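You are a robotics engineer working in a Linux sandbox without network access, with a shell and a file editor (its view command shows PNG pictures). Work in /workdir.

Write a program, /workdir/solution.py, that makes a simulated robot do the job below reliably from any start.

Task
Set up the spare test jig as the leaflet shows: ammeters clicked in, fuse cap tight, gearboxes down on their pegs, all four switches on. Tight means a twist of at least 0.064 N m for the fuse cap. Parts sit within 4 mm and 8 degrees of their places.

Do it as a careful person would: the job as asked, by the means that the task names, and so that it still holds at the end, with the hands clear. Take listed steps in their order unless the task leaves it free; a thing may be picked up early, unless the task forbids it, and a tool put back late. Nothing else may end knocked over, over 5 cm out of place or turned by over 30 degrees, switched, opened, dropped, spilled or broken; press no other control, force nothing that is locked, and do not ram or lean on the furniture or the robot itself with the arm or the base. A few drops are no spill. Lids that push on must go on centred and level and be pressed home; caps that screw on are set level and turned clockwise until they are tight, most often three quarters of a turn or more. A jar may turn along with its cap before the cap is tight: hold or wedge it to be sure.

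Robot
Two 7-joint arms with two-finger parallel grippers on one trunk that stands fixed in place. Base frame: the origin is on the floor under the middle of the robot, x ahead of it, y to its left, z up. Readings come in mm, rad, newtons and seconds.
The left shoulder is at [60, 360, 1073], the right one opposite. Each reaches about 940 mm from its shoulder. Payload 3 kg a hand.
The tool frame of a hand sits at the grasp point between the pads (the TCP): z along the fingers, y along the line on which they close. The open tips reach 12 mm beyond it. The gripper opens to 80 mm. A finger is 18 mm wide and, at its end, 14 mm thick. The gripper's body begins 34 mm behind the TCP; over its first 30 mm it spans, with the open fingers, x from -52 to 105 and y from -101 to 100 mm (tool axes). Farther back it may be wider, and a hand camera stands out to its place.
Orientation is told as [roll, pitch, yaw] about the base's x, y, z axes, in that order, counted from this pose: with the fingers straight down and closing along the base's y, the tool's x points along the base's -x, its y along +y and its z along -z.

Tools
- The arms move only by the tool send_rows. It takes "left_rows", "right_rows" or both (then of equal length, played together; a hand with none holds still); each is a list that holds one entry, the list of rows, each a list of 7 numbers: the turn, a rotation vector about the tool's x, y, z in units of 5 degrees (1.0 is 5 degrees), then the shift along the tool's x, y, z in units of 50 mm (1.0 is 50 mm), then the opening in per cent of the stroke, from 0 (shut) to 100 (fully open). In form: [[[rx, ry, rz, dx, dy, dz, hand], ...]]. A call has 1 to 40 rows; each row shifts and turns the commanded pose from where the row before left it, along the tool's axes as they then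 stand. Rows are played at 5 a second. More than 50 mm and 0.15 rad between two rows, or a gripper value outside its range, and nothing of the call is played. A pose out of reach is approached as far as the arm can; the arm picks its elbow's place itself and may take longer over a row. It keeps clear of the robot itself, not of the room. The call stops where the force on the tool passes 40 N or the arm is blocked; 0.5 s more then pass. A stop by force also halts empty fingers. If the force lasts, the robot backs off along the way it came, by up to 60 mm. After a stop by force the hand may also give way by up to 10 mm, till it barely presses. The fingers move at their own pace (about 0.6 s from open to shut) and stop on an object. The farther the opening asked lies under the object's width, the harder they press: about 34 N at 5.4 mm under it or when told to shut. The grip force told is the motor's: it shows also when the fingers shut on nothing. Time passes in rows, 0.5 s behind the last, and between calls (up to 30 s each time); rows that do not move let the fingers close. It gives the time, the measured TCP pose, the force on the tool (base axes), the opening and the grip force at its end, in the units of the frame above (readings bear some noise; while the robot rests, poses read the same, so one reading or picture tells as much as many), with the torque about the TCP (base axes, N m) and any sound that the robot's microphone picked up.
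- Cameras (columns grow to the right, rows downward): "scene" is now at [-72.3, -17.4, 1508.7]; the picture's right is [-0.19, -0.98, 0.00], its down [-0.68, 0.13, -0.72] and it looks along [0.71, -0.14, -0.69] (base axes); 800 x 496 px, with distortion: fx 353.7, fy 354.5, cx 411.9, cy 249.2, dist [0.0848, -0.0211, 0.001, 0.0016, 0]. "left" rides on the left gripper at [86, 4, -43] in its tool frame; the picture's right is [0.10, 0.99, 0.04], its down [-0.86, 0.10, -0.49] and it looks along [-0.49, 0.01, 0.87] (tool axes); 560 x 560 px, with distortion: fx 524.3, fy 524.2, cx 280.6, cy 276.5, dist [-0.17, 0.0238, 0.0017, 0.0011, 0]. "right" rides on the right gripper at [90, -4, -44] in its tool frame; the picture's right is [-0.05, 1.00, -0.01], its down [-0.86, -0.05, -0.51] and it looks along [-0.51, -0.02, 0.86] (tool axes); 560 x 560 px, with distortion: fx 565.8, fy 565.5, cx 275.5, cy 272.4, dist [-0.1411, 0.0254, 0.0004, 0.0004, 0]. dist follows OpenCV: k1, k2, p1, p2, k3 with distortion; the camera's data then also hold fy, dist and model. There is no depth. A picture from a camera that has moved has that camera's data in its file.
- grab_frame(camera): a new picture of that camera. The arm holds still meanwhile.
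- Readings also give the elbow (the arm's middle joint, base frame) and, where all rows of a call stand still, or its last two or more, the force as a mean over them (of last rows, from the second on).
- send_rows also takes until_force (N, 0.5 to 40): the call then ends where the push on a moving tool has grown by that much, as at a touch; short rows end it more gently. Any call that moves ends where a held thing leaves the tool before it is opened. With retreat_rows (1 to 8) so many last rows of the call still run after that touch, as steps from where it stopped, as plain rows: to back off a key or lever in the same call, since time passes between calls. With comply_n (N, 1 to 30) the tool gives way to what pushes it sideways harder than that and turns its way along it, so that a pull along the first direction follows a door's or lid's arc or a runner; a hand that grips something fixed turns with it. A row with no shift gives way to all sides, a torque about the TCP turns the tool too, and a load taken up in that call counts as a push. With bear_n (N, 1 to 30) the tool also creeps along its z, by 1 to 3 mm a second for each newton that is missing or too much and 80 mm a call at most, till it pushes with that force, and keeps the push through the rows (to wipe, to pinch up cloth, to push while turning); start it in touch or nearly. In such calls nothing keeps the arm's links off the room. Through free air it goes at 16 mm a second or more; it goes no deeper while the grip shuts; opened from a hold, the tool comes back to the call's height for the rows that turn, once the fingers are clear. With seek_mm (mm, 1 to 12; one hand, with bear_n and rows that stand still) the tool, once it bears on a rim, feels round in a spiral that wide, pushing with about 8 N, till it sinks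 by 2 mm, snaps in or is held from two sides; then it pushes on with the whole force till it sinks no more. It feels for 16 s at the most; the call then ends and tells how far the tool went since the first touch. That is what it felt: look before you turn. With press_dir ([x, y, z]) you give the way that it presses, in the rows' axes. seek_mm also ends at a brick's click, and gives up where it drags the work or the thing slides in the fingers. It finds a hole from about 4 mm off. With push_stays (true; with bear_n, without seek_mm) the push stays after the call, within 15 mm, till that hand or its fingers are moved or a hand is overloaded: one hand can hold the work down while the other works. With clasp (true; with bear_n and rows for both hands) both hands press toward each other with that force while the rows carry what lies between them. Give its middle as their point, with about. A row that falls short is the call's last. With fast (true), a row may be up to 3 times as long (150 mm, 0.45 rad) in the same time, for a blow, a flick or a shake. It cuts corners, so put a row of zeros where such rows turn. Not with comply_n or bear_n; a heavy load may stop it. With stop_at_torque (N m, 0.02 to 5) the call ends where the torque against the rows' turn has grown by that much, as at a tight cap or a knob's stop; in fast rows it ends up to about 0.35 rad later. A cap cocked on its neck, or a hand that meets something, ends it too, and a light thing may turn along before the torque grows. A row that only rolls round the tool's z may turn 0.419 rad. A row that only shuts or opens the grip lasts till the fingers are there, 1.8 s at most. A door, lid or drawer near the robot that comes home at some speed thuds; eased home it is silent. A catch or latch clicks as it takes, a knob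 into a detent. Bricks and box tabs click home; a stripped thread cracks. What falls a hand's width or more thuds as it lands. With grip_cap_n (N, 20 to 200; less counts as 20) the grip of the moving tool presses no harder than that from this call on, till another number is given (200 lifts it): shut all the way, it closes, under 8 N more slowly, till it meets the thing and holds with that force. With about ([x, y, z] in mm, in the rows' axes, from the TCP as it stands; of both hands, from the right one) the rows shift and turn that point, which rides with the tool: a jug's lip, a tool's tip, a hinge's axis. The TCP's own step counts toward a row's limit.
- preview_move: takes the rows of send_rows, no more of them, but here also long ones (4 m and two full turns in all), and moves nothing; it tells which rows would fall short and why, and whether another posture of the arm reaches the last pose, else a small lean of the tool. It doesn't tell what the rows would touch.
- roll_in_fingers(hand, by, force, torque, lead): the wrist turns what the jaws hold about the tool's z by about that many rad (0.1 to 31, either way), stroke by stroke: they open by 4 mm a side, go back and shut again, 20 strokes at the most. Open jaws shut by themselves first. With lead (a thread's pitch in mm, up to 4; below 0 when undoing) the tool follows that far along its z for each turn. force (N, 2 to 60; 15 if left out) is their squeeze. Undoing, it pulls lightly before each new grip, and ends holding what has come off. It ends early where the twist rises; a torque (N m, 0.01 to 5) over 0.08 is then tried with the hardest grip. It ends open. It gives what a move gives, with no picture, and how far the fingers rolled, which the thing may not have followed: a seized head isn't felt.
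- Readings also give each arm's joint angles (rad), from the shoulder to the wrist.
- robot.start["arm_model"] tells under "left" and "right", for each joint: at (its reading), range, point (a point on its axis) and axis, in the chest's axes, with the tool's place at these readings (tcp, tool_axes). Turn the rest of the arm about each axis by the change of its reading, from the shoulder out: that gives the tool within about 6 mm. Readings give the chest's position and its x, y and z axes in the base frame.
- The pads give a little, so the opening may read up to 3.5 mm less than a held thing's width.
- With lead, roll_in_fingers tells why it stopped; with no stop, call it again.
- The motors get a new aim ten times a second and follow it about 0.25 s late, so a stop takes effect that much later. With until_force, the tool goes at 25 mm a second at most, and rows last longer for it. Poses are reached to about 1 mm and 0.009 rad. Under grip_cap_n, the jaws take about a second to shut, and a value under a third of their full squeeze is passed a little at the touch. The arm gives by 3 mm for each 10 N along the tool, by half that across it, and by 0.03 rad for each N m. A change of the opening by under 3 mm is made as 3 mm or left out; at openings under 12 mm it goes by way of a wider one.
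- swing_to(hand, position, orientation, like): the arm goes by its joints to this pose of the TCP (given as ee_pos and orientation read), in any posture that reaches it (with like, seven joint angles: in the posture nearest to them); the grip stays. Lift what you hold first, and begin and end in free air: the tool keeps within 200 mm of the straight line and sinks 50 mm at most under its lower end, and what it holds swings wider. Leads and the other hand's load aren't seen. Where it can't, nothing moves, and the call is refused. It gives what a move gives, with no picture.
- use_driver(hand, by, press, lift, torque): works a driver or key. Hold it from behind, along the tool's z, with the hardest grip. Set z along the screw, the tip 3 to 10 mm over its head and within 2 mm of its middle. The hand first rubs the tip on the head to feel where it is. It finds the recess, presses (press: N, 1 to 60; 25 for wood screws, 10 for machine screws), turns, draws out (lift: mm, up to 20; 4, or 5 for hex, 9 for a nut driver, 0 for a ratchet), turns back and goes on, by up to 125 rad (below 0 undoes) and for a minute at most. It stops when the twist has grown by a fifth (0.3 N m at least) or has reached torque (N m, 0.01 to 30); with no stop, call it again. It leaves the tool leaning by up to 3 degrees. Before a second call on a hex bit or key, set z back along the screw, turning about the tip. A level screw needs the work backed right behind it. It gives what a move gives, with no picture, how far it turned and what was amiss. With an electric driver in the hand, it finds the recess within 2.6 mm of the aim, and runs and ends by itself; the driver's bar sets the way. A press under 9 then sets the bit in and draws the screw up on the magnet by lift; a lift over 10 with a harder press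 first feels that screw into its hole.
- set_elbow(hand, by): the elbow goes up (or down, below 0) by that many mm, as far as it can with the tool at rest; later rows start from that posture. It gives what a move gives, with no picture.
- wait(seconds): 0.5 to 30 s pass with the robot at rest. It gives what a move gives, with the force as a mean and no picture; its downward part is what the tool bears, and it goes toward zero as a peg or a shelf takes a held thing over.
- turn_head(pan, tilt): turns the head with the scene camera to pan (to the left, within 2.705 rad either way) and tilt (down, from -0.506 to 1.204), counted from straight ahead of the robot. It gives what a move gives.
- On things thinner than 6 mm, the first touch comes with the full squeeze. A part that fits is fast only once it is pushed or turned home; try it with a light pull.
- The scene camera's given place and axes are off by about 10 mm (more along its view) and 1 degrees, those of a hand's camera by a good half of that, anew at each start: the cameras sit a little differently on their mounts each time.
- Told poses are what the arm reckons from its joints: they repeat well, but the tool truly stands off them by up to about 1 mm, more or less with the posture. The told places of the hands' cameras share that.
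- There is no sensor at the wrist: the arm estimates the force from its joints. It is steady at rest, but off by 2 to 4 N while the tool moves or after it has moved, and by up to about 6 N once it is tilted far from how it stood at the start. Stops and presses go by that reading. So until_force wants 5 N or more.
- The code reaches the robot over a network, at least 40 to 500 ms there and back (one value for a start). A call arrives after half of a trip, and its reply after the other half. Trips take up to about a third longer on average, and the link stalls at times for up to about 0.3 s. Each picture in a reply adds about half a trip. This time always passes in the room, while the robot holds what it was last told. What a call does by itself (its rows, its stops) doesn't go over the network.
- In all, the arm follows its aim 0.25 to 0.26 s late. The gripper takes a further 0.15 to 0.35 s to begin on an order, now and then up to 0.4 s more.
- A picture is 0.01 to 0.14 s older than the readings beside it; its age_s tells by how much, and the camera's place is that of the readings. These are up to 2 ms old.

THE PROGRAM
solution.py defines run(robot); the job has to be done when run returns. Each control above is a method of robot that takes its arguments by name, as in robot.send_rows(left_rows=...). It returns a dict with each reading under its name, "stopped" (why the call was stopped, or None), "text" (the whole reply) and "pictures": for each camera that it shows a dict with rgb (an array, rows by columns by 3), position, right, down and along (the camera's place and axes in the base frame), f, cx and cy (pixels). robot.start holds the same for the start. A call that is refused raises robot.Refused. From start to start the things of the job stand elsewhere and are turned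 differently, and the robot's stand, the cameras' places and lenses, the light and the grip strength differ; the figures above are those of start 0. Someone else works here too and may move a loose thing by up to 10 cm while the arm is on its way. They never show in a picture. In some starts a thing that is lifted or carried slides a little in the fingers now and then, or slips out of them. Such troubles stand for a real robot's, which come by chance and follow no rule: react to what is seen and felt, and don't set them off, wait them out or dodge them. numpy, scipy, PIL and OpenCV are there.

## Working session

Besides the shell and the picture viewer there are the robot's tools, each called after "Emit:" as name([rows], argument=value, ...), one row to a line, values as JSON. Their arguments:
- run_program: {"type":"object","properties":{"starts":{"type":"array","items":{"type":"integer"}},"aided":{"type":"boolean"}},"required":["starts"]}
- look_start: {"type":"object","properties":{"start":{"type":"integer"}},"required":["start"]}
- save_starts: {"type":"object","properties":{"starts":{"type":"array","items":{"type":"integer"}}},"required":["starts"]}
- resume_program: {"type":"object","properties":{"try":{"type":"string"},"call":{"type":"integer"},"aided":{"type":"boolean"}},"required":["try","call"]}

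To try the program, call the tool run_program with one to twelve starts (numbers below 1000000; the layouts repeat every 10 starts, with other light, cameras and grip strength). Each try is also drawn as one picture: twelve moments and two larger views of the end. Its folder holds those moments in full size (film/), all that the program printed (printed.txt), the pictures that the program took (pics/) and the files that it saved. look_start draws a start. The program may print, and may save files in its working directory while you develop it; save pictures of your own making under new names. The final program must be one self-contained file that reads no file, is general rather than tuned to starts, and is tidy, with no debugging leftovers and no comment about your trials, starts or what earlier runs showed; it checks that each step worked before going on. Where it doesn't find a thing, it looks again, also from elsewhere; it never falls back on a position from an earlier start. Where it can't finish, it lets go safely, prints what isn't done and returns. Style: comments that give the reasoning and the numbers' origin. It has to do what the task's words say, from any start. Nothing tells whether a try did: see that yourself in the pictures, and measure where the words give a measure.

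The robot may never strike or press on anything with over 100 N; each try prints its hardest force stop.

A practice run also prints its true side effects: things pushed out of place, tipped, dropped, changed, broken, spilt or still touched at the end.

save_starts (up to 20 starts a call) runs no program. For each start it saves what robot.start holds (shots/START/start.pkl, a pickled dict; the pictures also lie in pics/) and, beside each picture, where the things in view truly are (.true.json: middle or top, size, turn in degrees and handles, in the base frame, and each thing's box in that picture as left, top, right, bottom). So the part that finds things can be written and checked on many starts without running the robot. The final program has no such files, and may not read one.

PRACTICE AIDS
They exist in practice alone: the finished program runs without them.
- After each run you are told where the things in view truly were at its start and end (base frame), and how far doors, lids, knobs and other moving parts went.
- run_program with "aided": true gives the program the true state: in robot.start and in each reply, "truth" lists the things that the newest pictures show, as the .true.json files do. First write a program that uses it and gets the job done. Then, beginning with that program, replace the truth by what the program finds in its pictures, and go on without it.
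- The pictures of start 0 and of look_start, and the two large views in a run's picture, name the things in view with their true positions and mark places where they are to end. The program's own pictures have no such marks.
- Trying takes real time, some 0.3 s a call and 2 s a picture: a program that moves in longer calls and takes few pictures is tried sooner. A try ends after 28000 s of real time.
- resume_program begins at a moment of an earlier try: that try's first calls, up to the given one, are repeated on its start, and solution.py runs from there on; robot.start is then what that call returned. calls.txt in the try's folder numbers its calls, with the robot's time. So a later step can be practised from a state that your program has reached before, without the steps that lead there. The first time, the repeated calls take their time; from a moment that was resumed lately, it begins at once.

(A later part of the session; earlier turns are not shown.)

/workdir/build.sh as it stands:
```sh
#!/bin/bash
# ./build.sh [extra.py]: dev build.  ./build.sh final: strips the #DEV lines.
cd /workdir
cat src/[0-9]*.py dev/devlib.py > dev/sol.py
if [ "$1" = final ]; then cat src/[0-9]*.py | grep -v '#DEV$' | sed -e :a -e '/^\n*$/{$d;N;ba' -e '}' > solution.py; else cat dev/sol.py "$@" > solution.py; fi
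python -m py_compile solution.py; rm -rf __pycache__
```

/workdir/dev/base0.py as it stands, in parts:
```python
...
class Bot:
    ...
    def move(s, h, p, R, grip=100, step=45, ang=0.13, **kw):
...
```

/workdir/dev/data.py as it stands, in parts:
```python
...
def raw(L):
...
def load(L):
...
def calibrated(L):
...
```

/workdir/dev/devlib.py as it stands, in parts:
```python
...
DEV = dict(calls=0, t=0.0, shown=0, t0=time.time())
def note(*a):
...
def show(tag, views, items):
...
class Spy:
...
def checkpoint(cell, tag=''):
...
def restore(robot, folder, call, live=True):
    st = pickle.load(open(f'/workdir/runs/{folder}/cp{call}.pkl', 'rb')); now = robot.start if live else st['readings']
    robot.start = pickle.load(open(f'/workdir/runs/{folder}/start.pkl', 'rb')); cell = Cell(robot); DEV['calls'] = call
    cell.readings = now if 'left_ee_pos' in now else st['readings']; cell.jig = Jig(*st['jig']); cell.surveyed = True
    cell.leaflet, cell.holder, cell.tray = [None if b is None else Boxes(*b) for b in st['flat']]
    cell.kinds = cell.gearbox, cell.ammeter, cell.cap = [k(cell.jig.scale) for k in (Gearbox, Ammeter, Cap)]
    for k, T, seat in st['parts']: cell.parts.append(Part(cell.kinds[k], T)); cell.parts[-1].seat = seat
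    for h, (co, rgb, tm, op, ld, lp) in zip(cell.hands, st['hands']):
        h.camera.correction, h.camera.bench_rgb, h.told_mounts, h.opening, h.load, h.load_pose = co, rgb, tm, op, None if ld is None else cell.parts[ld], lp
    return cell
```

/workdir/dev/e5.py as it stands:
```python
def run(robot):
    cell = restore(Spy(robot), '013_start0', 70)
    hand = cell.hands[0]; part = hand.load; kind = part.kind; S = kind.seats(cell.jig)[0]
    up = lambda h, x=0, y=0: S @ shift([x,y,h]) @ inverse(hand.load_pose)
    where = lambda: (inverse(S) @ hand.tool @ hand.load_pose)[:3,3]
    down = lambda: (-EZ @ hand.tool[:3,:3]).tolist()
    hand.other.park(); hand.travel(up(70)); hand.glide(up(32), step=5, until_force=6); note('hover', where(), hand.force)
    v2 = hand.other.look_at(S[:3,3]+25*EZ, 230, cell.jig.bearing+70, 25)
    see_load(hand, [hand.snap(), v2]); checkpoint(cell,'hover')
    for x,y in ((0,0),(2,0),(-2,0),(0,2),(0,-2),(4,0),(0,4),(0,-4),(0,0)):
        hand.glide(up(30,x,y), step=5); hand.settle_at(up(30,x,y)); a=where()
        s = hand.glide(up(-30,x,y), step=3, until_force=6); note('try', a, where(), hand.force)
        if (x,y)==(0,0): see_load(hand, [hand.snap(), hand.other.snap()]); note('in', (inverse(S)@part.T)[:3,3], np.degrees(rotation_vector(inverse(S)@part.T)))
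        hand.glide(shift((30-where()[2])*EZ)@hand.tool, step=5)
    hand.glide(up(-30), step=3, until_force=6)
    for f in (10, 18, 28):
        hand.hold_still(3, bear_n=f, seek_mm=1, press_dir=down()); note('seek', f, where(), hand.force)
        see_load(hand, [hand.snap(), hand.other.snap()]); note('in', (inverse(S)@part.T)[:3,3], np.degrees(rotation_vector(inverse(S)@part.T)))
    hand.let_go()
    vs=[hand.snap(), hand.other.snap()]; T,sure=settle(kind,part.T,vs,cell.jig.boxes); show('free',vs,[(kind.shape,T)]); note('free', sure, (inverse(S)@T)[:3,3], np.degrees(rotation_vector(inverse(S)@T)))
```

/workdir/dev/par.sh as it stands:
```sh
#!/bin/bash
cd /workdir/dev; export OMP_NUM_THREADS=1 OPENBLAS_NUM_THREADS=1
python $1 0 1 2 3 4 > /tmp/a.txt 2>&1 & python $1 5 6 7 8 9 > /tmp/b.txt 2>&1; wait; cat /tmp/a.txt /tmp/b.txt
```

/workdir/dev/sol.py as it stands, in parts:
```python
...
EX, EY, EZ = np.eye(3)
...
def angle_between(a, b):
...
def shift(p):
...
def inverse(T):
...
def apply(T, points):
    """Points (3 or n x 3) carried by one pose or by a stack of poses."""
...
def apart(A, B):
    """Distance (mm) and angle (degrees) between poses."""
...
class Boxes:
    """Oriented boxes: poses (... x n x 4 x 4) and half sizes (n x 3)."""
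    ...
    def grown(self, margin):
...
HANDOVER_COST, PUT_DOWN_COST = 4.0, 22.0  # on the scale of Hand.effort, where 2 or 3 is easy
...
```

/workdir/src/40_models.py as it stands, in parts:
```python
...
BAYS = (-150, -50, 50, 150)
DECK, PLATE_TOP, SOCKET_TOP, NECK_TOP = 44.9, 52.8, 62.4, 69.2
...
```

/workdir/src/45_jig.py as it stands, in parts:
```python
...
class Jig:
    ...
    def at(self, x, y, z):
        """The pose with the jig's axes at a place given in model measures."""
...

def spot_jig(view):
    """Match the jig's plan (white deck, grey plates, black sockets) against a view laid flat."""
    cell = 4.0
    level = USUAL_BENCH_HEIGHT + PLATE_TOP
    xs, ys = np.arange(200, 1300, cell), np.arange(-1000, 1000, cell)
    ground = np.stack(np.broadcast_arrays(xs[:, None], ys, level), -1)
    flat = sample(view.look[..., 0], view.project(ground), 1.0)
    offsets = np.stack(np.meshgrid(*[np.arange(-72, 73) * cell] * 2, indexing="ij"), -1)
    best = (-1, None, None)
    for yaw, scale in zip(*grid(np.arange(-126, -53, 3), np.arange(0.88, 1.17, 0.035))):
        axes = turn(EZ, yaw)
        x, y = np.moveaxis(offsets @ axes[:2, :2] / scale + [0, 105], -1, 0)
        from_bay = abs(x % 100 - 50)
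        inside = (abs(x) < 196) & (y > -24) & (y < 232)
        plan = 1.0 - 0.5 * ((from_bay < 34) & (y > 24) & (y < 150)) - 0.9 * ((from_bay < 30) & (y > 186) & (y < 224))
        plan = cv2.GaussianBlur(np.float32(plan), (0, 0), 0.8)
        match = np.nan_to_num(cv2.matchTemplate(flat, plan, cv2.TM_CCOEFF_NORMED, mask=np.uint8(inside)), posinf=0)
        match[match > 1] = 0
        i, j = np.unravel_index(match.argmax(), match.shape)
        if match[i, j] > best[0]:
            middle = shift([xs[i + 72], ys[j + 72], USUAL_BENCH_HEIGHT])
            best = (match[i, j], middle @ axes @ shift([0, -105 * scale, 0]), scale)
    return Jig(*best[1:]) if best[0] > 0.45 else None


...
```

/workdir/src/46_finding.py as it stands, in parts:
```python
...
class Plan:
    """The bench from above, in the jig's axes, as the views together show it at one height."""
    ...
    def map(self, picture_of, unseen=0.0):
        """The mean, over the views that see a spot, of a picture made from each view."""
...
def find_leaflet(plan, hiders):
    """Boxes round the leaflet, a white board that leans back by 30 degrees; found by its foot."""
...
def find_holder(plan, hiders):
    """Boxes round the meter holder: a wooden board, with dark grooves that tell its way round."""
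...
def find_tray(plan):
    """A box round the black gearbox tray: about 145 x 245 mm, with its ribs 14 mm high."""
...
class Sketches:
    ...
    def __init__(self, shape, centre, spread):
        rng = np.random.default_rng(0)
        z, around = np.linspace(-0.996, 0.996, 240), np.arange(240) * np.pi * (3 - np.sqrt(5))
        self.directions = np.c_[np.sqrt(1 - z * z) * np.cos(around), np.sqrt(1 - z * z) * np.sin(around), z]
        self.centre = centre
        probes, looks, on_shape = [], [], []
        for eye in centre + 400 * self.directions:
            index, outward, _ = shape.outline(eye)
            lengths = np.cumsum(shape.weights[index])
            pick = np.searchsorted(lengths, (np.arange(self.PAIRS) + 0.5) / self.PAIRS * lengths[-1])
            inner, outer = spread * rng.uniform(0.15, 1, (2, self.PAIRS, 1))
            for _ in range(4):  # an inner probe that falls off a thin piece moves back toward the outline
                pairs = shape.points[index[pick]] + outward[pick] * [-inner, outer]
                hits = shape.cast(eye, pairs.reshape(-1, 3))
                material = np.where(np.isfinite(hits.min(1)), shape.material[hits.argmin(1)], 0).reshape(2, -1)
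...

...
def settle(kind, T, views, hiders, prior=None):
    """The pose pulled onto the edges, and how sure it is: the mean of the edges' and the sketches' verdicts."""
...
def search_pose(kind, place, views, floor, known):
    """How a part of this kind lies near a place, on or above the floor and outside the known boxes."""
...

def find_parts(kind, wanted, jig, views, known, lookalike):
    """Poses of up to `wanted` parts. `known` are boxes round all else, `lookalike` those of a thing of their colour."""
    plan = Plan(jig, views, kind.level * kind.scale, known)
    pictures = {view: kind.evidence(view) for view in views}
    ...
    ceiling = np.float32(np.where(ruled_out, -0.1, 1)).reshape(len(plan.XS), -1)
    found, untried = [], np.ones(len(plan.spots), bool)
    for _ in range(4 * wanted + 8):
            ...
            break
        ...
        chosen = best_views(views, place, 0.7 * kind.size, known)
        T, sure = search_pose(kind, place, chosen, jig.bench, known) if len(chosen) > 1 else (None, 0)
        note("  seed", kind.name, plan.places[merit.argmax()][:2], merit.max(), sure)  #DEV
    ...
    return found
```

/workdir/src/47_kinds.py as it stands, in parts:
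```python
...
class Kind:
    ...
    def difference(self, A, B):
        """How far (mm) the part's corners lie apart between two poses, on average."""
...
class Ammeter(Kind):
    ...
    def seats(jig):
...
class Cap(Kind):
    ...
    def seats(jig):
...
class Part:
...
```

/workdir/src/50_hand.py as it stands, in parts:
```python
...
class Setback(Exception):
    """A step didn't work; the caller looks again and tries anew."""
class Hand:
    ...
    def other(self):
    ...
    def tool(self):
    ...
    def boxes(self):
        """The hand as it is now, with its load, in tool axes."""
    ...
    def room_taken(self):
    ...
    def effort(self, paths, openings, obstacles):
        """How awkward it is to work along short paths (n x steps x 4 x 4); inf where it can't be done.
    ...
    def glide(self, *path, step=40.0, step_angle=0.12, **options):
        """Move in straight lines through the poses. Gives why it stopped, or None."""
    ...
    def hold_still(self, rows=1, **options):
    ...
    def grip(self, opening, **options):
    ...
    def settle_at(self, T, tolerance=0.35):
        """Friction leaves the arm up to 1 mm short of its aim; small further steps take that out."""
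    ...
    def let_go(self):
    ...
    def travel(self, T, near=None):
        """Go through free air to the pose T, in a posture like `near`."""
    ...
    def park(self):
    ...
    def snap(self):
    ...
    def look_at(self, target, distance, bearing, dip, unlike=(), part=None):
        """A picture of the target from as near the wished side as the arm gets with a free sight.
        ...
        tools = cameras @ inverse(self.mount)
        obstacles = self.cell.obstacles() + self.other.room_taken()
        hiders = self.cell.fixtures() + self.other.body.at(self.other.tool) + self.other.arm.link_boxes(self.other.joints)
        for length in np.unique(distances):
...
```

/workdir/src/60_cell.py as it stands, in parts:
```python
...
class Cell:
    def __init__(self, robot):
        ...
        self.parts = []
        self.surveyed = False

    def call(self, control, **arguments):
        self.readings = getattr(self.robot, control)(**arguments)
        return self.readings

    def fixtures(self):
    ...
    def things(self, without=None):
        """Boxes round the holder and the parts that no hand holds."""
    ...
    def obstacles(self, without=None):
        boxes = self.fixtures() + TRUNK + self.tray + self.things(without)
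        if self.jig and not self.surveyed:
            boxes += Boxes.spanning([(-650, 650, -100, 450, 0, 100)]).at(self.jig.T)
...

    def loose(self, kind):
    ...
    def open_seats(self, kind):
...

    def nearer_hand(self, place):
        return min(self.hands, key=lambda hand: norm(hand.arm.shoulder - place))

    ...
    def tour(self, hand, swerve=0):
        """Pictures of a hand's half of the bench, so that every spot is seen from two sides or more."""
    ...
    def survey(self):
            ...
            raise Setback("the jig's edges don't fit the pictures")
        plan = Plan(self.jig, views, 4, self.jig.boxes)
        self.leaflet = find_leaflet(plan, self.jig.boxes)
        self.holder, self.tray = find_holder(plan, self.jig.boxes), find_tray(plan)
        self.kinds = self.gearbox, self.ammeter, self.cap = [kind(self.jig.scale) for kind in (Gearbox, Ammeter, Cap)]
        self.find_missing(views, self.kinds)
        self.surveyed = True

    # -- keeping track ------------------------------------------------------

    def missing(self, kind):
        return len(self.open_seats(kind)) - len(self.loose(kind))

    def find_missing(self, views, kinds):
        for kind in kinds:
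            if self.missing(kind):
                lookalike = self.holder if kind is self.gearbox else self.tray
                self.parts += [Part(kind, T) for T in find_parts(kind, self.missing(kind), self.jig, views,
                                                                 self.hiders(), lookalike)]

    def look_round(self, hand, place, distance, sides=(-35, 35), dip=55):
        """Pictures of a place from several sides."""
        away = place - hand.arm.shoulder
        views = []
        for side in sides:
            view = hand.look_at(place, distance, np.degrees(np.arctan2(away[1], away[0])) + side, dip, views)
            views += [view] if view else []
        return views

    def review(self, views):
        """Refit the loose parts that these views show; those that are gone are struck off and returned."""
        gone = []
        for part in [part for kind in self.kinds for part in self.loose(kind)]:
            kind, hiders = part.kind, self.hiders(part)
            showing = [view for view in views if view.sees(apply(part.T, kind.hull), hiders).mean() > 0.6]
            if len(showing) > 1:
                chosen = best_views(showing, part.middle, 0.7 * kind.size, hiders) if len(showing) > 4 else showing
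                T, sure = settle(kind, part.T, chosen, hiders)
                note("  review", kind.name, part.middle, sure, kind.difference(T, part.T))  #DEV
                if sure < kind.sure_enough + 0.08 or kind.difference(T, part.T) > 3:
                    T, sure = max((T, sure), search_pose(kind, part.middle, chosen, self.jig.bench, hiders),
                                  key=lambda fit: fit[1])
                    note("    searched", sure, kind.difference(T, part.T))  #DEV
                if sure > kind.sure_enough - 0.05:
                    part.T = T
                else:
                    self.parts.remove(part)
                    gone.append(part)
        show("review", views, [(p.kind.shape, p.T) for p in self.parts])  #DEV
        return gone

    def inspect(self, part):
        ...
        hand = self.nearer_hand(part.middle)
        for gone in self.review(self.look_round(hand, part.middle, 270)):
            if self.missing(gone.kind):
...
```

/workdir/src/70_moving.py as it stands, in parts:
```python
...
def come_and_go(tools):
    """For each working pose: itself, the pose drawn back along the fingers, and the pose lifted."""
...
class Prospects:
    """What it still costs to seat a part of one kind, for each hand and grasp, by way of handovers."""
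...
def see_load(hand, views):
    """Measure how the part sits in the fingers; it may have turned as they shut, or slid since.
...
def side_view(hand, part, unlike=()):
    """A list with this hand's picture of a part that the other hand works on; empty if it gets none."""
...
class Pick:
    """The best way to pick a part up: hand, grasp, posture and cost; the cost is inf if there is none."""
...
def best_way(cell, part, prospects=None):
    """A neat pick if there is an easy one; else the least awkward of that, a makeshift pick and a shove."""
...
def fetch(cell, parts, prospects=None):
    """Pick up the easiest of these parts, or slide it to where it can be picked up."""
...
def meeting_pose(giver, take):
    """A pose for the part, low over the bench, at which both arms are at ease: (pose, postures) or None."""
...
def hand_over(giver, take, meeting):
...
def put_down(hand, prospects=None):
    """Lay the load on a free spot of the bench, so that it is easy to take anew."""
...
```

```bash
cd /workdir && python - <<'E'
p='/workdir/src/60_cell.py'; s=open(p).read()
s=s.replace('''        self.surveyed = False

    def call(self, control, **arguments):
        self.readings = getattr(self.robot, control)(**arguments)
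        return self.readings
''','''        self.surveys = 0
        self.heard = ""  # every sound so far

    def call(self, control, **arguments):
        self.readings = getattr(self.robot, control)(**arguments)
        self.heard += str(self.readings.get("heard", ""))
        return self.readings

    @property
    def carrier(self):
        return next((hand for hand in self.hands if hand.load), None)
''')
s=s.replace("if self.jig and not self.surveyed:","if self.jig and not self.surveys:")
s=s.replace('''    def nearer_hand(''','''    def seat_boxes(self, kind):
        """Boxes round the parts of this kind as they will sit."""
        return sum((kind.boxes.at(seat) for seat in kind.seats(self.jig)), Boxes())

    def nearer_hand(''')
a=s.index("        plan = Plan(self.jig, views, 4"); b=s.index("    def review(")
s=s[:a]+'''        self.kinds = self.gearbox, self.ammeter, self.cap = [kind(self.jig.scale) for kind in (Gearbox, Ammeter, Cap)]
        self.take_stock(views)

    # -- keeping track ------------------------------------------------------

    def take_stock(self, views):
        plan = Plan(self.jig, views, 4, self.jig.boxes)
        self.leaflet = find_leaflet(plan, self.jig.boxes + self.things()) or self.leaflet
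        self.holder, self.tray = find_holder(plan, self.jig.boxes), find_tray(plan)
        self.review(views)
        self.find_missing(views, self.kinds)
        self.surveys += 1

    def search(self):
        """Look over the whole bench anew, from other sides than the last time."""
        note("SEARCH")  #DEV
        views = []
        for hand in self.hands:
            hand.other.park()
            views += self.tour(hand, (0, 20, -20, 10, -10)[self.surveys % 5])
        self.take_stock(views)

    def missing(self, kind):
        return len(self.open_seats(kind)) - len(self.loose(kind))

    def find_missing(self, views, kinds):
        for kind in kinds:
            for floor in (0, DECK * self.jig.scale):  # on the bench, or fallen onto the jig
                if self.missing(kind):
                    lookalike = self.holder if kind is self.gearbox else self.tray
                    self.parts += [Part(kind, T) for T in find_parts(kind, self.missing(kind), self.jig, views,
                                                                     self.hiders(), lookalike, floor)]

    def look_round(self, hand, part, distance, sides, dip):
        """Pictures of a part's place from several sides."""
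        away = part.middle - hand.arm.shoulder
        views = []
        for side in sides:
            view = hand.look_at(part.middle, distance, np.degrees(np.arctan2(away[1], away[0])) + side, dip, views, part)
            views += [view] if view else []
        return views

'''+s[b:]
a=s.index("                T, sure = settle(kind, part.T, chosen"); b=s.index('        show("review"')
s=s[:a]+'''                T, sure = settle(kind, part.T, chosen, hiders)
                sure += 0.1 * (kind.difference(T, part.T) < 3)  # two looks that agree back each other
                note("  review", kind.name, jig_xy(self, part), sure, kind.difference(T, part.T))  #DEV
                if sure < kind.sure_enough + 0.15 or kind.difference(T, part.T) > 3:
                    T, sure = max((T, sure), search_pose(kind, part.middle, chosen, self.jig.floor_under(part.middle), hiders),
                                  key=lambda fit: fit[1])
                    note("    searched", sure, kind.difference(T, part.T))  #DEV
                if sure > kind.sure_enough - 0.03:
                    part.T = T
                else:
                    self.parts.remove(part)
                    gone.append(part)
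'''+s[b:]
a=s.index("        for gone in self.review(")
s=s[:a]+'''        hand.other.park()
        for gone in self.review(self.look_round(hand, part, 200 + 1.8 * part.kind.size, (-35, 35), 55)):
            if self.missing(gone.kind):
                self.find_missing(self.look_round(hand, gone, 400, (40, 0, -40), 62), [gone.kind])
'''
open(p,'w').write(s)

p='/workdir/src/45_jig.py'; s=open(p).read()
s=s.replace('''

def spot_jig(''','''
    def covers(self, points):
        x, y, _ = np.moveaxis(apply(inverse(self.T), points), -1, 0) / self.scale
        return (abs(x) < 200) & (y > -29) & (y < 232)

    def floor_under(self, point):
        return self.bench + DECK * self.scale * self.covers(point)


def spot_jig(''',1)
open(p,'w').write(s)

p='/workdir/src/46_finding.py'; s=open(p).read()
s=s.replace("known, lookalike):","known, lookalike, floor):").replace("plan = Plan(jig, views, kind.level * kind.scale, known)","plan = Plan(jig, views, floor + kind.level * kind.scale, known)")
s=s.replace("found, untried = [], np.ones(len(plan.spots), bool)","found, untried = [], jig.covers(plan.spots) == (floor > 0)")
s=s.replace("chosen, jig.bench, known) if","chosen, jig.bench + floor, known) if")
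s=s.replace("probes, looks, on_shape = [], [], []","probes, looks = [], []")
open(p,'w').write(s)

p='/workdir/src/50_hand.py'; s=open(p).read()
s=s.replace('''        obstacles = self.cell.obstacles() + self.other.room_taken()
        hiders =''','''        obstacles = self.cell.obstacles() + self.other.room_taken().grown(30 if self.other.load else 0)
        hiders =''')
open(p,'w').write(s)

p='/workdir/dev/devlib.py'; s=open(p).read()
s=s.replace("cell.surveyed = True","cell.surveys = 1")
s+='''def jig_xy(cell, part): return apply(inverse(cell.jig.T), part.middle).round()
'''
open(p,'w').write(s)
E
cat > src/80_seating.py <<'E'

# ---------------------------------------------------------------------------
# Seating the parts.
# ---------------------------------------------------------------------------

def lower_into(hand, seat):
    """Line the load up over its seat by both hands' cameras, and lower it till it rests there."""
    part, kind, obstacles = hand.load, hand.load.kind, hand.cell.obstacles()
    hover = kind.hover * kind.scale

    def over(height):
        return shift(height * EZ) @ seat @ inverse(hand.load_pose)

    def posture():
        cost, postures = hand.effort(come_and_go(over(0))[None], hand.width + 10, obstacles)
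        if not np.isfinite(cost[0]):
            raise Setback(f"the {kind.name} has slid too far in the fingers")
        return postures[0]

    hand.travel(over(hover + 25), posture())
    part.T = hand.tool @ hand.load_pose
    views = side_view(hand.other, part)
    if not (see_load(hand, [hand.snap()] + views) or see_load(hand, views + side_view(hand.other, part, views))):
        raise Setback(f"it isn't clear how the {kind.name} sits in the fingers")
    posture()
    if not hand.glide(over(hover + 15), over(hover), step=5, step_angle=0.05, until_force=8):
        see_load(hand, [hand.snap(), hand.other.snap()])
        hand.settle_at(over(hover))
        for _ in range(3):
            hand.glide(shift(-(hand.tool - over(-6))[2, 3] * EZ) @ hand.tool, step=3, until_force=7)
            note("  lowered", (inverse(seat) @ hand.tool @ hand.load_pose)[:3, 3], hand.force)  #DEV
            if (hand.tool - over(0))[2, 3] < 3 or apart(hand.tool, over(0))[0] > hover:
                break
            hand.hold_still(2, bear_n=8, seek_mm=3, press_dir=hand.downward)
        # The tool's own depth would also be right if the part had slid up between the fingers.
        seen = see_load(hand, [hand.snap(), hand.other.snap()])
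        note("  in", (inverse(seat) @ part.T)[:3, 3], kind.difference(part.T, seat))  #DEV
        if kind.difference(part.T, seat) < 3.5:
            return
    hand.glide(shift((over(hover + 25) - hand.tool)[2, 3] * EZ) @ hand.tool, step=6)
    raise Setback(f"the {kind.name} didn't go into its seat")


def click_in(hand):
    """Press the ammeter home, harder each time, till it is heard to snap. Push fits take up to about 25 N."""
    for force in (18, 26, 32):
        if hand.cell.heard.count("snap") > len(BAYS) - len(hand.cell.open_seats(hand.load.kind)) + hand.cell.heard.count("pop"):
            return
        hand.glide(shift(-25 * EZ) @ hand.tool, step=1.5, until_force=force)
        note("  pressed", force, hand.tool[2, 3], hand.force)  #DEV


def seat_load(hand, number, spin):
    part, kind = hand.load, hand.load.kind
    seat = kind.seats(hand.cell.jig)[number] @ kind.spins[spin]
    note("SEAT", kind.name, number, hand.name, (seat @ inverse(hand.load_pose))[:3, 2])  #DEV
    lower_into(hand, seat)
    if kind is hand.cell.ammeter:
        click_in(hand)
    hand.let_go()
    T, sure = settle(kind, seat, [hand.snap(), hand.other.snap()], hand.cell.hiders(part))
    note("  SEATED", sure, (inverse(seat) @ T)[:3, 3], kind.difference(T, seat))  #DEV
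    part.T, part.seat = seat, number


def advance(hand, prospects):
    """Take the load one step on: into a seat, to the other hand, or down on the bench for a new grip."""
    part = hand.load
    part.handlings += 1
    seating = prospects.seating(hand, hand.grasp)[..., 0] + hand.load_cost
    passing = prospects.passing(hand, hand.grasp)[0]
    note("options", seating.min(1), passing.min())  #DEV
    if part.handlings <= 7:
        for k in np.argsort(passing + part.kind.rng.uniform(0, 0.5, len(passing)))[:8]:
            take = prospects.takes[hand.other][k]
            meeting = passing[k] < min(seating.min(), PUT_DOWN_COST) and meeting_pose(hand, take)
            if meeting:
                return hand_over(hand, take, meeting)
        if seating.min() < PUT_DOWN_COST + 3 * part.tries:
            hand.load_cost += 4  # a hold that fails here is soon given up
            seat, spin = np.unravel_index(seating.argmin(), seating.shape)
            return seat_load(hand, hand.cell.open_seats(part.kind)[seat], spin)
    return put_down(hand, prospects)


def install(cell, kind):
    """Seat all parts of one kind. Each round does one step and starts from what is seen and held then."""
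    setbacks = 0
    for _ in range(20 + 15 * len(cell.open_seats(kind))):
        if not cell.open_seats(kind):
            return
        checkpoint(cell)  #DEV
        try:
            if cell.carrier:
                advance(cell.carrier, Prospects(cell, kind))
            elif cell.loose(kind) and setbacks < 3:
                fetch(cell, cell.loose(kind), Prospects(cell, kind))
            else:
                cell.search()
            setbacks = 0
        except Setback as setback:
            note("SETBACK", setback)  #DEV
            setbacks += 1
    raise Setback(f"no way was found to seat every {kind.name}")
E
cat > dev/e8.py <<'E'
def run(robot):
    cell = restore(Spy(robot), '009_start0', 45)
    install(cell, cell.ammeter); install(cell, cell.cap); checkpoint(cell, 'cap'); install(cell, cell.gearbox); checkpoint(cell, 'gear')
E
./build.sh dev/e8.py; cd dev; cat > t_plan.py <<'E'
from data import *
import sys,warnings; warnings.simplefilter('ignore')
class R: pass
def scene(L):
    r=R(); r.start=raw(L)['start']; cell=Cell(r); cell.jig,views=calibrated(L); cell.leaflet,cell.holder,cell.tray=pickle.load(open(f'flat{L}.pkl','rb')); cell.surveys=1
    for h,i in zip(cell.hands,(1,12)): h.camera=views[i].camera
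    cell.kinds=cell.gearbox,cell.ammeter,cell.cap=[K(cell.jig.scale) for K in (Gearbox,Ammeter,Cap)]
    cell.parts=[Part(cell.kinds[k],T) for k,T,_ in pickle.load(open(f'parts{L}.pkl','rb'))]
    return cell
def descr(w):
    if not np.isfinite(w.effort): return 'NONE'
    if isinstance(w,Shove): return 'shove %s %.1f %s top=%s lean %d'%(w.hand.name,w.effort,(w.move@w.hand.cell.jig.T[:3,:3]).round(),w.by_top,angle_between((w.part.T@w.tool)[:3,2],-EZ))
    g=w.grasp; return 'pick %s %.1f (%.1f) lean %d w%d o%d skew %d'%(w.hand.name,w.effort,g.costs,angle_between((w.part.T@g.entries)[:3,2],-EZ),g.widths,g.openings,apart(g.poses,g.entries)[1])
if __name__=='__main__':
  for L in map(int,sys.argv[1:]):
    cell=scene(L); print('L',L)
    for kind in (cell.ammeter,cell.cap,cell.gearbox):
        while cell.loose(kind):
            t=time.time(); w=min([Pick(cell,p) for p in cell.loose(kind)],key=lambda w:w.effort)
            if w.effort>9:
                w=min([best_way(cell,p) for p in cell.loose(kind)],key=lambda w:w.effort); print('  ',kind.name,jig_xy(cell,w.part),descr(w),round(time.time()-t,1))
            cell.parts.remove(w.part)
E
./par.sh t_plan.py
```

```text
L 0
   gearbox [-228.  106.   39.] NONE 6.4
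L 1
   fuse cap [267.  61.  10.] shove right 16.9 [40. -2.  0.] top=True lean 1 7.3
   gearbox [-228.   50.   44.] pick left 8.9 (6.5) lean 29 w28 o39 skew 18 8.2
   gearbox [-434.  261.   40.] pick left 12.9 (6.1) lean 36 w28 o51 skew 22 3.0
   gearbox [-165.  280.   39.] pick left 22.0 (8.6) lean 25 w28 o43 skew 24 1.7
L 2
   fuse cap [245. -35.  11.] pick right 13.9 (9.6) lean 7 w38 o47 skew 1 5.1
   gearbox [-265.  286.   41.] pick left 13.0 (6.1) lean 24 w29 o44 skew 22 1.8
   gearbox [-467.  263.   40.] pick left 16.2 (8.3) lean 32 w30 o53 skew 17 0.5
L 3
   ammeter [172. 283.  17.] pick right 20.7 (8.7) lean 17 w62 o75 skew 16 4.1
   ammeter [ 92. 300.  26.] shove right 35.6 [ -1. -10.   0.] top=True lean 41 1.9
   gearbox [-190.  265.   41.] pick left 10.2 (4.0) lean 11 w29 o40 skew 6 2.0
L 4
   gearbox [-228.   64.   48.] pick left 8.9 (6.1) lean 16 w30 o47 skew 19 4.2
L 5
   gearbox [-199.  260.   36.] pick right 9.7 (0.3) lean 19 w25 o35 skew 0 2.7
L 6
   ammeter [472. 272.  18.] pick right 10.4 (2.0) lean 43 w54 o64 skew 0 0.4
   fuse cap [397. 264.   9.] shove right 27.0 [-145.  -39.    0.] top=True lean 35 2.2
L 7
   fuse cap [340. 377.  11.] pick right 15.2 (1.5) lean 41 w20 o30 skew 0 0.7
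   gearbox [-150.  268.   39.] pick left 12.3 (6.0) lean 32 w28 o42 skew 16 1.4
L 8
   fuse cap [502.  79.  19.] pick right 8.2 (5.6) lean 10 w22 o32 skew 2 3.3
   gearbox [-444.  189.   42.] pick left 13.1 (7.5) lean 30 w30 o51 skew 31 2.1
   gearbox [-240.  246.   43.] pick left 13.7 (6.9) lean 19 w31 o41 skew 2 0.7
L 9
   ammeter [401. 395.  15.] pick right 9.9 (2.0) lean 21 w61 o71 skew 0 1.0
   gearbox [-241.  170.   43.] shove left 19.9 [-227.  -78.    0.] top=True lean 13 4.8
```

Emit:
resume_program(try="009_start0", call=45)

```text
start 0: the program crashed; ended at 2999 s after 1320 calls; force stops 2, the hardest at 60 N; side effects: rj holder hangs over the edge; picture: runs/019_start0/film.png
truly, at the start (base frame, mm): yellow gearbox middle [750.0, 218.0, 781.0], turned -119.0 degrees; yellow gearbox middle [774.0, 51.0, 775.0], turned 77.0 degrees; yellow gearbox middle [897.0, 95.0, 781.0], turned -100.0 degrees; yellow gearbox middle [872.0, 258.0, 775.0], turned 30.0 degrees; plug-in ammeter middle [699.0, -716.0, 750.0], turned 81.0 degrees; plug-in ammeter middle [564.0, -665.0, 750.0], turned -173.0 degrees; plug-in ammeter middle [692.0, -411.0, 753.0], turned -100.0 degrees; plug-in ammeter middle [494.0, -526.0, 750.0], turned -23.0 degrees; fuse cap middle [675.0, -472.0, 752.0], turned 13.0 degrees; spare jig first switch middle [652.0, 11.0, 799.0], turned to -0.0 degrees (shut 0.0, open 32.0); spare jig fourth switch middle [585.0, -278.0, 799.0], turned to -0.0 degrees (shut 0.0, open 32.0); spare jig second switch middle [630.0, -85.0, 799.0], turned to -0.0 degrees (shut 0.0, open 32.0); spare jig third switch middle [608.0, -182.0, 799.0], turned to -0.0 degrees (shut 0.0, open 32.0); meter holder middle [669.0, -545.0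, 751.0], turned -102.0 degrees
truly, at the end (base frame, mm): yellow gearbox middle [751.0, -27.0, 844.0], turned -104.0 degrees; yellow gearbox middle [706.0, -219.0, 844.0], turned -103.0 degrees; yellow gearbox middle [729.0, -123.0, 844.0], turned -104.0 degrees; yellow gearbox middle [685.0, -316.0, 844.0], turned -103.0 degrees; plug-in ammeter middle [827.0, -143.0, 820.0], turned -103.0 degrees; plug-in ammeter middle [782.0, -336.0, 820.0], turned -103.0 degrees; plug-in ammeter middle [805.0, -239.0, 820.0], turned -103.0 degrees; plug-in ammeter middle [849.0, -47.0, 820.0], turned -103.0 degrees; fuse cap middle [578.0, -372.0, 805.0], turned -80.0 degrees; spare jig third switch middle [608.0, -182.0, 799.0], turned to -0.0 degrees (shut 0.0, open 32.0); spare jig fourth switch middle [585.0, -278.0, 799.0], turned to -0.0 degrees (shut 0.0, open 32.0); test jig leaflet middle [1031.0, -354.0, 870.0], turned -101.0 degrees; meter holder middle [669.0, -545.0, 751.0], turned -102.0 degrees
truly, parts that move: spare jig first switch turns from 0 (shut) to 32 (open) degrees: -0 at the start, -0 to -0 on the way, -0 at the end; spare jig fourth switch turns from 0 (shut) to 32 (open) degrees: -0 at the start, -0 to -0 on the way, -0 at the end; spare jig second switch turns from 0 (shut) to 32 (open) degrees: -0 at the start, -0 to -0 on the way, -0 at the end; spare jig third switch turns from 0 (shut) to 32 (open) degrees: -0 at the start, -0 to -0 on the way, -0 at the end
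Traceback (most recent call last):
  File "solution.py", line 2188, in run
    install(cell, cell.ammeter); install(cell, cell.cap); checkpoint(cell, 'cap'); install(cell, cell.gearbox); checkpoint(cell, 'gear')
                                                                                   ~~~~~~~^^^^^^^^^^^^^^^^^^^^
  File "solution.py", line 2128, in install
    raise Setback(f"no way was found to seat every {kind.name}")
<run_path>.Setback: no way was found to seat every gearbox
```

```bash
cd /workdir && cat > dev/lg.sh <<'E'
#!/bin/bash
# short log
grep -E "^[0-9]+ [0-9]+s +(PICK|SHOVE|HANDOVER|PUT|SEAT|SETBACK|SEARCH|REFUSED|TIGHT|SWITCH|FINAL)|heard|stopped.*(40 N|blocked)" /workdir/runs/$1/log.txt | cut -c1-${2:-130}
E
chmod +x dev/lg.sh; dev/lg.sh 019_start0
```

```text
49 84s PICK ammeter [517. 63. 13.] right 9.5 2.3 [[ 1. 0. 0. ] [ 0. -1. 0. ] [ 0. 4.94 45.46]] 63.2 73.2
59 99s HANDOVER to left [[-1. 0. -0. ] [ 0. 0.98 0.17] [ 0. -0.49 10.87]] 63.2
76 126s HANDOVER to right [[-1. -0. -0. ] [ 0. 0.17 -0.98] [ 0. -0.49 45.46]] 63.2
77 132s REFUSED swing_to it found no way there; nothing moved
78 138s SETBACK stopped on the way: stopped in row 29 (left hand): the force on the tool passed its limit at 60 N (the readings ar
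78 138s HANDOVER to right [[ 1. 0. 0. ] [ 0. 0.34 -0.94] [ 0. -0.49 45.46]] 63.2
95 162s SEAT ammeter 3 right [ 0.35 -0.08 -0.93]
110 182s     > send_rows ['until_force'] stopped in row 9 (right hand): the force on the tool changed by as much as was asked; the
114 186s   SEATED 0.710 [-0.71 0.26 0.68] 0.995
119 200s PICK ammeter [399. -36. 13.] right 10.0 2.5 [[-1. 0. 0. ] [ 0. -1. 0. ] [ 0. 4.94 45.46]] 63.2 73.2
128 214s HANDOVER to left [[-1. 0. -0. ] [ 0. 0.64 0.77] [ 0. -0.49 10.87]] 63.2
135 226s SETBACK it isn't clear how the ammeter sits in the fingers
135 226s HANDOVER to left [[-1. 0. 0. ] [ 0. -0.5 0.87] [ 0. -0.49 10.87]] 63.2
141 235s SETBACK it isn't clear how the ammeter sits in the fingers
141 235s HANDOVER to left [[ 1. 0. 0. ] [ 0. 0.34 0.94] [ 0. -0.49 10.87]] 63.2
147 247s SETBACK it isn't clear how the ammeter sits in the fingers
147 247s HANDOVER to left [[ 1. 0. 0. ] [ 0. -0.34 0.94] [ 0. -0.49 10.87]] 63.2
152 254s SETBACK it isn't clear how the ammeter sits in the fingers
152 254s HANDOVER to left [[ 1. 0. 0. ] [ 0. 0.64 0.77] [ 0. -0.49 10.87]] 63.2
158 267s SETBACK it isn't clear how the ammeter sits in the fingers
158 267s HANDOVER to left [[-1. 0. -0. ] [ 0. 0.64 0.77] [ 0. -0.49 10.87]] 63.2
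169 288s SETBACK the fingers didn't get the ammeter properly
169 288s HANDOVER to left [[ 1. 0. 0. ] [ 0. 0.5 0.87] [ 0. -0.49 10.87]] 63.2
174 296s SETBACK it isn't clear how the ammeter sits in the fingers
174 296s PUT DOWN [526.6 70.87 24.33] [ 0.11 0.99 -0.12] 52.6 21.8
185 325s PICK ammeter [241. 131. 16.] right 11.0 3.6 [[ 0. 0. 1. ] [-0. -1. 0. ] [22.73 4.94 28.76]] 57.5 67.5
193 338s HANDOVER to left [[-1. 0. -0. ] [ 0. 0.98 0.17] [ 0. -0.49 10.87]] 63.2
206 359s HANDOVER to right [[ 1. 0. 0. ] [ 0. 0.34 -0.94] [ 0. -0.49 45.46]] 63.2
221 382s SEAT ammeter 2 right [ 0.32 -0.08 -0.94]
235 403s     > send_rows ['until_force'] stopped in row 9 (right hand): the force on the tool changed by as much as was asked; the
239 406s   SEATED 0.733 [-0.87 -0.09 0.63] 1.018
245 420s PICK ammeter [537. 207. 13.] right 12.6 4.3 [[ 1. 0. 0. ] [ 0. -0.98 0.17] [ 0. 11.86 45.46]] 63.2 73.2
254 432s HANDOVER to left [[-1. 0. -0. ] [ 0. 0.94 0.34] [ 0. -5.93 10.87]] 63.2
268 454s HANDOVER to right [[ 1. 0. 0. ] [ 0. 0.34 -0.94] [ 0. -0.49 45.46]] 63.2
284 486s SEAT ammeter 1 right [ 0.34 -0.07 -0.94]
300 510s     > send_rows ['until_force'] stopped in row 9 (right hand): the force on the tool changed by as much as was asked; the
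304 514s   SEATED 0.733 [-1.05 0.06 0.82] 1.265
310 528s PICK ammeter [516. 37. 13.] right 11.9 2.2 [[-1. 0. 0. ] [ 0. -0.98 0.17] [ 0. 4.94 45.46]] 63.2 73.2
319 542s HANDOVER to left [[-1. 0. -0. ] [ 0. 0.34 0.94] [ 0. -0.49 10.87]] 63.2
332 561s HANDOVER to right [[ 1. 0. 0. ] [ 0. 0.5 -0.87] [ 0. -0.49 45.46]] 63.2
333 568s REFUSED swing_to it found no way there; nothing moved
347 594s SEAT ammeter 0 right [ 0.52 -0.1 -0.85]
364 624s     > send_rows ['until_force'] stopped in row 10 (right hand): the force on the tool changed by as much as was asked; th
368 627s   SEATED 0.713 [-3.51 -4.61 0.22] 4.6
374 645s PICK fuse cap [305. 128. 16.] right 21.4 6.0 [[-0. -0. -1. ] [ 0.34 -0.94 0. ] [-1.35 3.71 -3.76]] 36.6 46.6
383 659s PUT DOWN [511.52 134.09 10.15] [-0.34 0.94 0. ] 40.8 31.9
393 686s PICK fuse cap [510. 140. 10.] right 7.4 4.5 [[-1. -0. 0. ] [ 0. -0.98 -0.17] [ 0. 6.92 8.89]] 20.5 30.5
402 700s SEAT fuse cap 0 right [ 0.22 0.96 -0.17]
420 727s   SEATED 0.643 [0.16 0.64 0.14] 1.273
425 738s PICK gearbox [-383. 46. 45.] left 6.3 2.6 [[-1. -0. -0. ] [ 0. 0.34 -0.94] [ 0. 26.68 60.28]] 27.7 37.7
436 753s SEAT gearbox 0 left [ 0.32 -0.08 -0.94]
454 776s   SEATED 0.687 [ 0.89 -0.61 -0.16] 0.868
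460 787s PICK gearbox [-451. 157. 38.] left 16.6 4.5 [[ 1. 0. 0. ] [ 0. -0.5 -0.87] [ 0. 26.68 53.37]] 27.7 37.7
470 804s HANDOVER to right [[ 1. 0. 0. ] [ 0. 0. 1. ] [ 0. 31.62 12.85]] 25.9
483 826s HANDOVER to left [[ 1. 0. 0. ] [ 0. 0.34 -0.94] [ 0. 26.68 60.28]] 27.7
484 829s REFUSED swing_to it found no way there; nothing moved
487 840s SETBACK no clear way to a pose
487 840s HANDOVER to left [[-1. -0. -0. ] [ 0. 0.34 -0.94] [ 0. 26.68 60.28]] 27.7
503 860s SEAT gearbox 1 left [ 0.34 -0.09 -0.94]
505 868s REFUSED swing_to it found no way there; nothing moved
506 869s SETBACK the arm fell short of a pose
506 869s SEAT gearbox 1 left [ 0.34 -0.09 -0.94]
506 869s REFUSED swing_to it found no way there; nothing moved
507 871s SETBACK stopped on the way: stopped in row 1 (left hand): the force on the tool passed its limit at 44 N (the readings ar
507 871s SEAT gearbox 1 left [ 0.34 -0.09 -0.94]
508 873s SETBACK the arm fell short of a pose
508 873s HANDOVER to right [[-1. 0. 0. ] [ 0. -0.98 0.17] [ 0. 33.6 23.72]] 25.9
521 892s PUT DOWN [494.08 76.28 28.25] [0.05 0.82 0.57] 57.5 26.4
524 901s SETBACK the gearbox has slid in the fingers
524 901s PUT DOWN [389.99 299.57 28.69] [-0.06 0.82 0.57] 71.0 27.0
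527 908s SETBACK the gearbox has slid in the fingers
527 908s PUT DOWN [391.78 324.83 69.64] [ 0.59 0.56 -0.58] 80.4 41.2
530 916s SETBACK the gearbox has slid in the fingers
530 916s PUT DOWN [491.87 128.83 29.83] [0.26 0.8 0.55] 88.9 21.6
533 923s SETBACK the gearbox has slid in the fingers
533 923s PUT DOWN [432.27 287.36 18.95] [0.3 0.59 0.75] 74.5 17.4
535 928s SETBACK the gearbox has slid in the fingers
535 928s PUT DOWN [533.78 120.17 34.57] [-0.08 0.9 0.43] 69.8 21.7
538 936s SETBACK the gearbox has slid in the fingers
538 936s PUT DOWN [299.97 94.72 28.02] [-0.36 0.74 0.57] 77.1 8.9
540 940s SETBACK the gearbox has slid in the fingers
540 940s SETBACK no place to put the gearbox down
540 940s PUT DOWN [524.63 92.06 32.56] [-0.03 0.88 0.47] 67.0 30.4
543 948s SETBACK the gearbox has slid in the fingers
543 948s PUT DOWN [438.93 295.41 16.76] [-0.02 0.64 0.77] 80.3 27.1
544 951s REFUSED swing_to it found no way there; nothing moved
547 969s SETBACK the gearbox has slid in the fingers
547 969s PUT DOWN [449.72 290.75 27.77] [0.07 0.81 0.59] 73.2 20.2
550 975s SETBACK the gearbox has slid in the fingers
550 975s PUT DOWN [271.21 290.59 13.3 ] [0.08 0.54 0.84] 65.1 8.9
562 1006s PICK gearbox [266. 292. 40.] right 6.4 3.4 [[ 1. 0. 0. ] [ 0. -0.34 -0.94] [ 0. 26.68 53.37]] 27.7 37.7
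573 1022s SEAT gearbox 3 right [-0.34 0.08 -0.94]
591 1047s   SEATED 0.638 [-0.55 1.21 0.28] 1.839
596 1060s PICK gearbox [-297. 216. 45.] left 20.6 8.6 [[ -1. -0. -0. ] [ 0. 0.5 -0.87] [ -2.67 -41.51 49.41]] 29.1 39.1
605 1072s HANDOVER to right [[-1. 0. 0. ] [ 0. -0.98 0.17] [ 0. 33.6 23.72]] 25.9
621 1097s HANDOVER to left [[-1. -0. -0. ] [ 0. 0.34 -0.94] [ 0. 26.68 60.28]] 27.7
636 1116s SEAT gearbox 1 left [ 0.33 -0.08 -0.94]
655 1147s   SEATED 0.690 [ 0.36 0.78 -0.23] 1.364
661 1168s SETBACK no way to get at the gearbox
665 1192s SETBACK no way to get at the gearbox
669 1219s SETBACK no way to get at the gearbox
669 1219s SEARCH 
715 1315s SETBACK no way to get at the gearbox
719 1342s SETBACK no way to get at the gearbox
723 1369s SETBACK no way to get at the gearbox
723 1369s SEARCH 
769 1462s SETBACK no way to get at the gearbox
773 1489s SETBACK no way to get at the gearbox
777 1516s SETBACK no way to get at the gearbox
777 1516s SEARCH 
823 1611s SETBACK no way to get at the gearbox
827 1632s SETBACK no way to get at the gearbox
831 1657s SETBACK no way to get at the gearbox
831 1657s SEARCH 
878 1751s SETBACK no way to get at the gearbox
882 1780s SETBACK no way to get at the gearbox
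886 1808s SETBACK no way to get at the gearbox
886 1808s SEARCH 
932 1900s SETBACK no way to get at the gearbox
936 1929s SETBACK no way to get at the gearbox
940 1956s SETBACK no way to get at the gearbox
940 1956s SEARCH 
986 2049s SETBACK no way to get at the gearbox
990 2077s SETBACK no way to get at the gearbox
994 2105s SETBACK no way to get at the gearbox
994 2105s SEARCH 
1040 2197s SETBACK no way to get at the gearbox
1044 2224s SETBACK no way to get at the gearbox
1048 2248s SETBACK no way to get at the gearbox
1048 2248s SEARCH 
1094 2340s SETBACK no way to get at the gearbox
1098 2369s SETBACK no way to get at the gearbox
1102 2393s SETBACK no way to get at the gearbox
1102 2393s SEARCH 
1148 2482s SETBACK no way to get at the gearbox
1152 2508s SETBACK no way to get at the gearbox
1156 2534s SETBACK no way to get at the gearbox
1156 2534s SEARCH 
1202 2629s SETBACK no way to get at the gearbox
1206 2658s SETBACK no way to get at the gearbox
1210 2686s SHOVE gearbox [-228. 106. 40.] left 36.9 [-47.55 15.45 0. ] False [-0. -0.78 -0.62]
1226 2730s SHOVE gearbox [-237. 71. 37.] left 19.7 [ 62.12 231.82 0. ] True [ 0.13 -0.27 -0.96]
1248 2795s SHOVE gearbox [-240. 52. 21.] left 20.0 [ 62.12 231.82 0. ] True [ 0.08 -0.32 -0.95]
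1263 2836s PICK gearbox [-480. 59. 22.] left 13.6 7.8 [[ 0. 0. -1. ] [ -1. 0. 0. ] [ 7.91 -36.57 38.94]] 63.6 73.6
1271 2851s SETBACK something held the hand down
1271 2851s HANDOVER to right [[-1. -0. 0. ] [ 0. -0.17 -0.98] [ 0. 26.68 60.28]] 27.7
1272 2853s SETBACK the gearbox slipped out of the fingers
1272 2853s SEARCH 
1318 2930s PICK gearbox [-452. 73. 22.] left 12.9 7.1 [[ 0. 0. -1. ] [ -1. 0. 0. ] [ 7.91 -36.57 38.94]] 63.6 73.6
1328 2948s HANDOVER to right [[-1. -0. 0. ] [ 0. -0.17 -0.98] [ 0. 26.68 60.28]] 27.7
1340 2969s SEAT gearbox 2 right [-0.16 0.03 -0.99]
1359 2998s   SEATED 0.688 [0.32 0.2 0.12] 0.466
```

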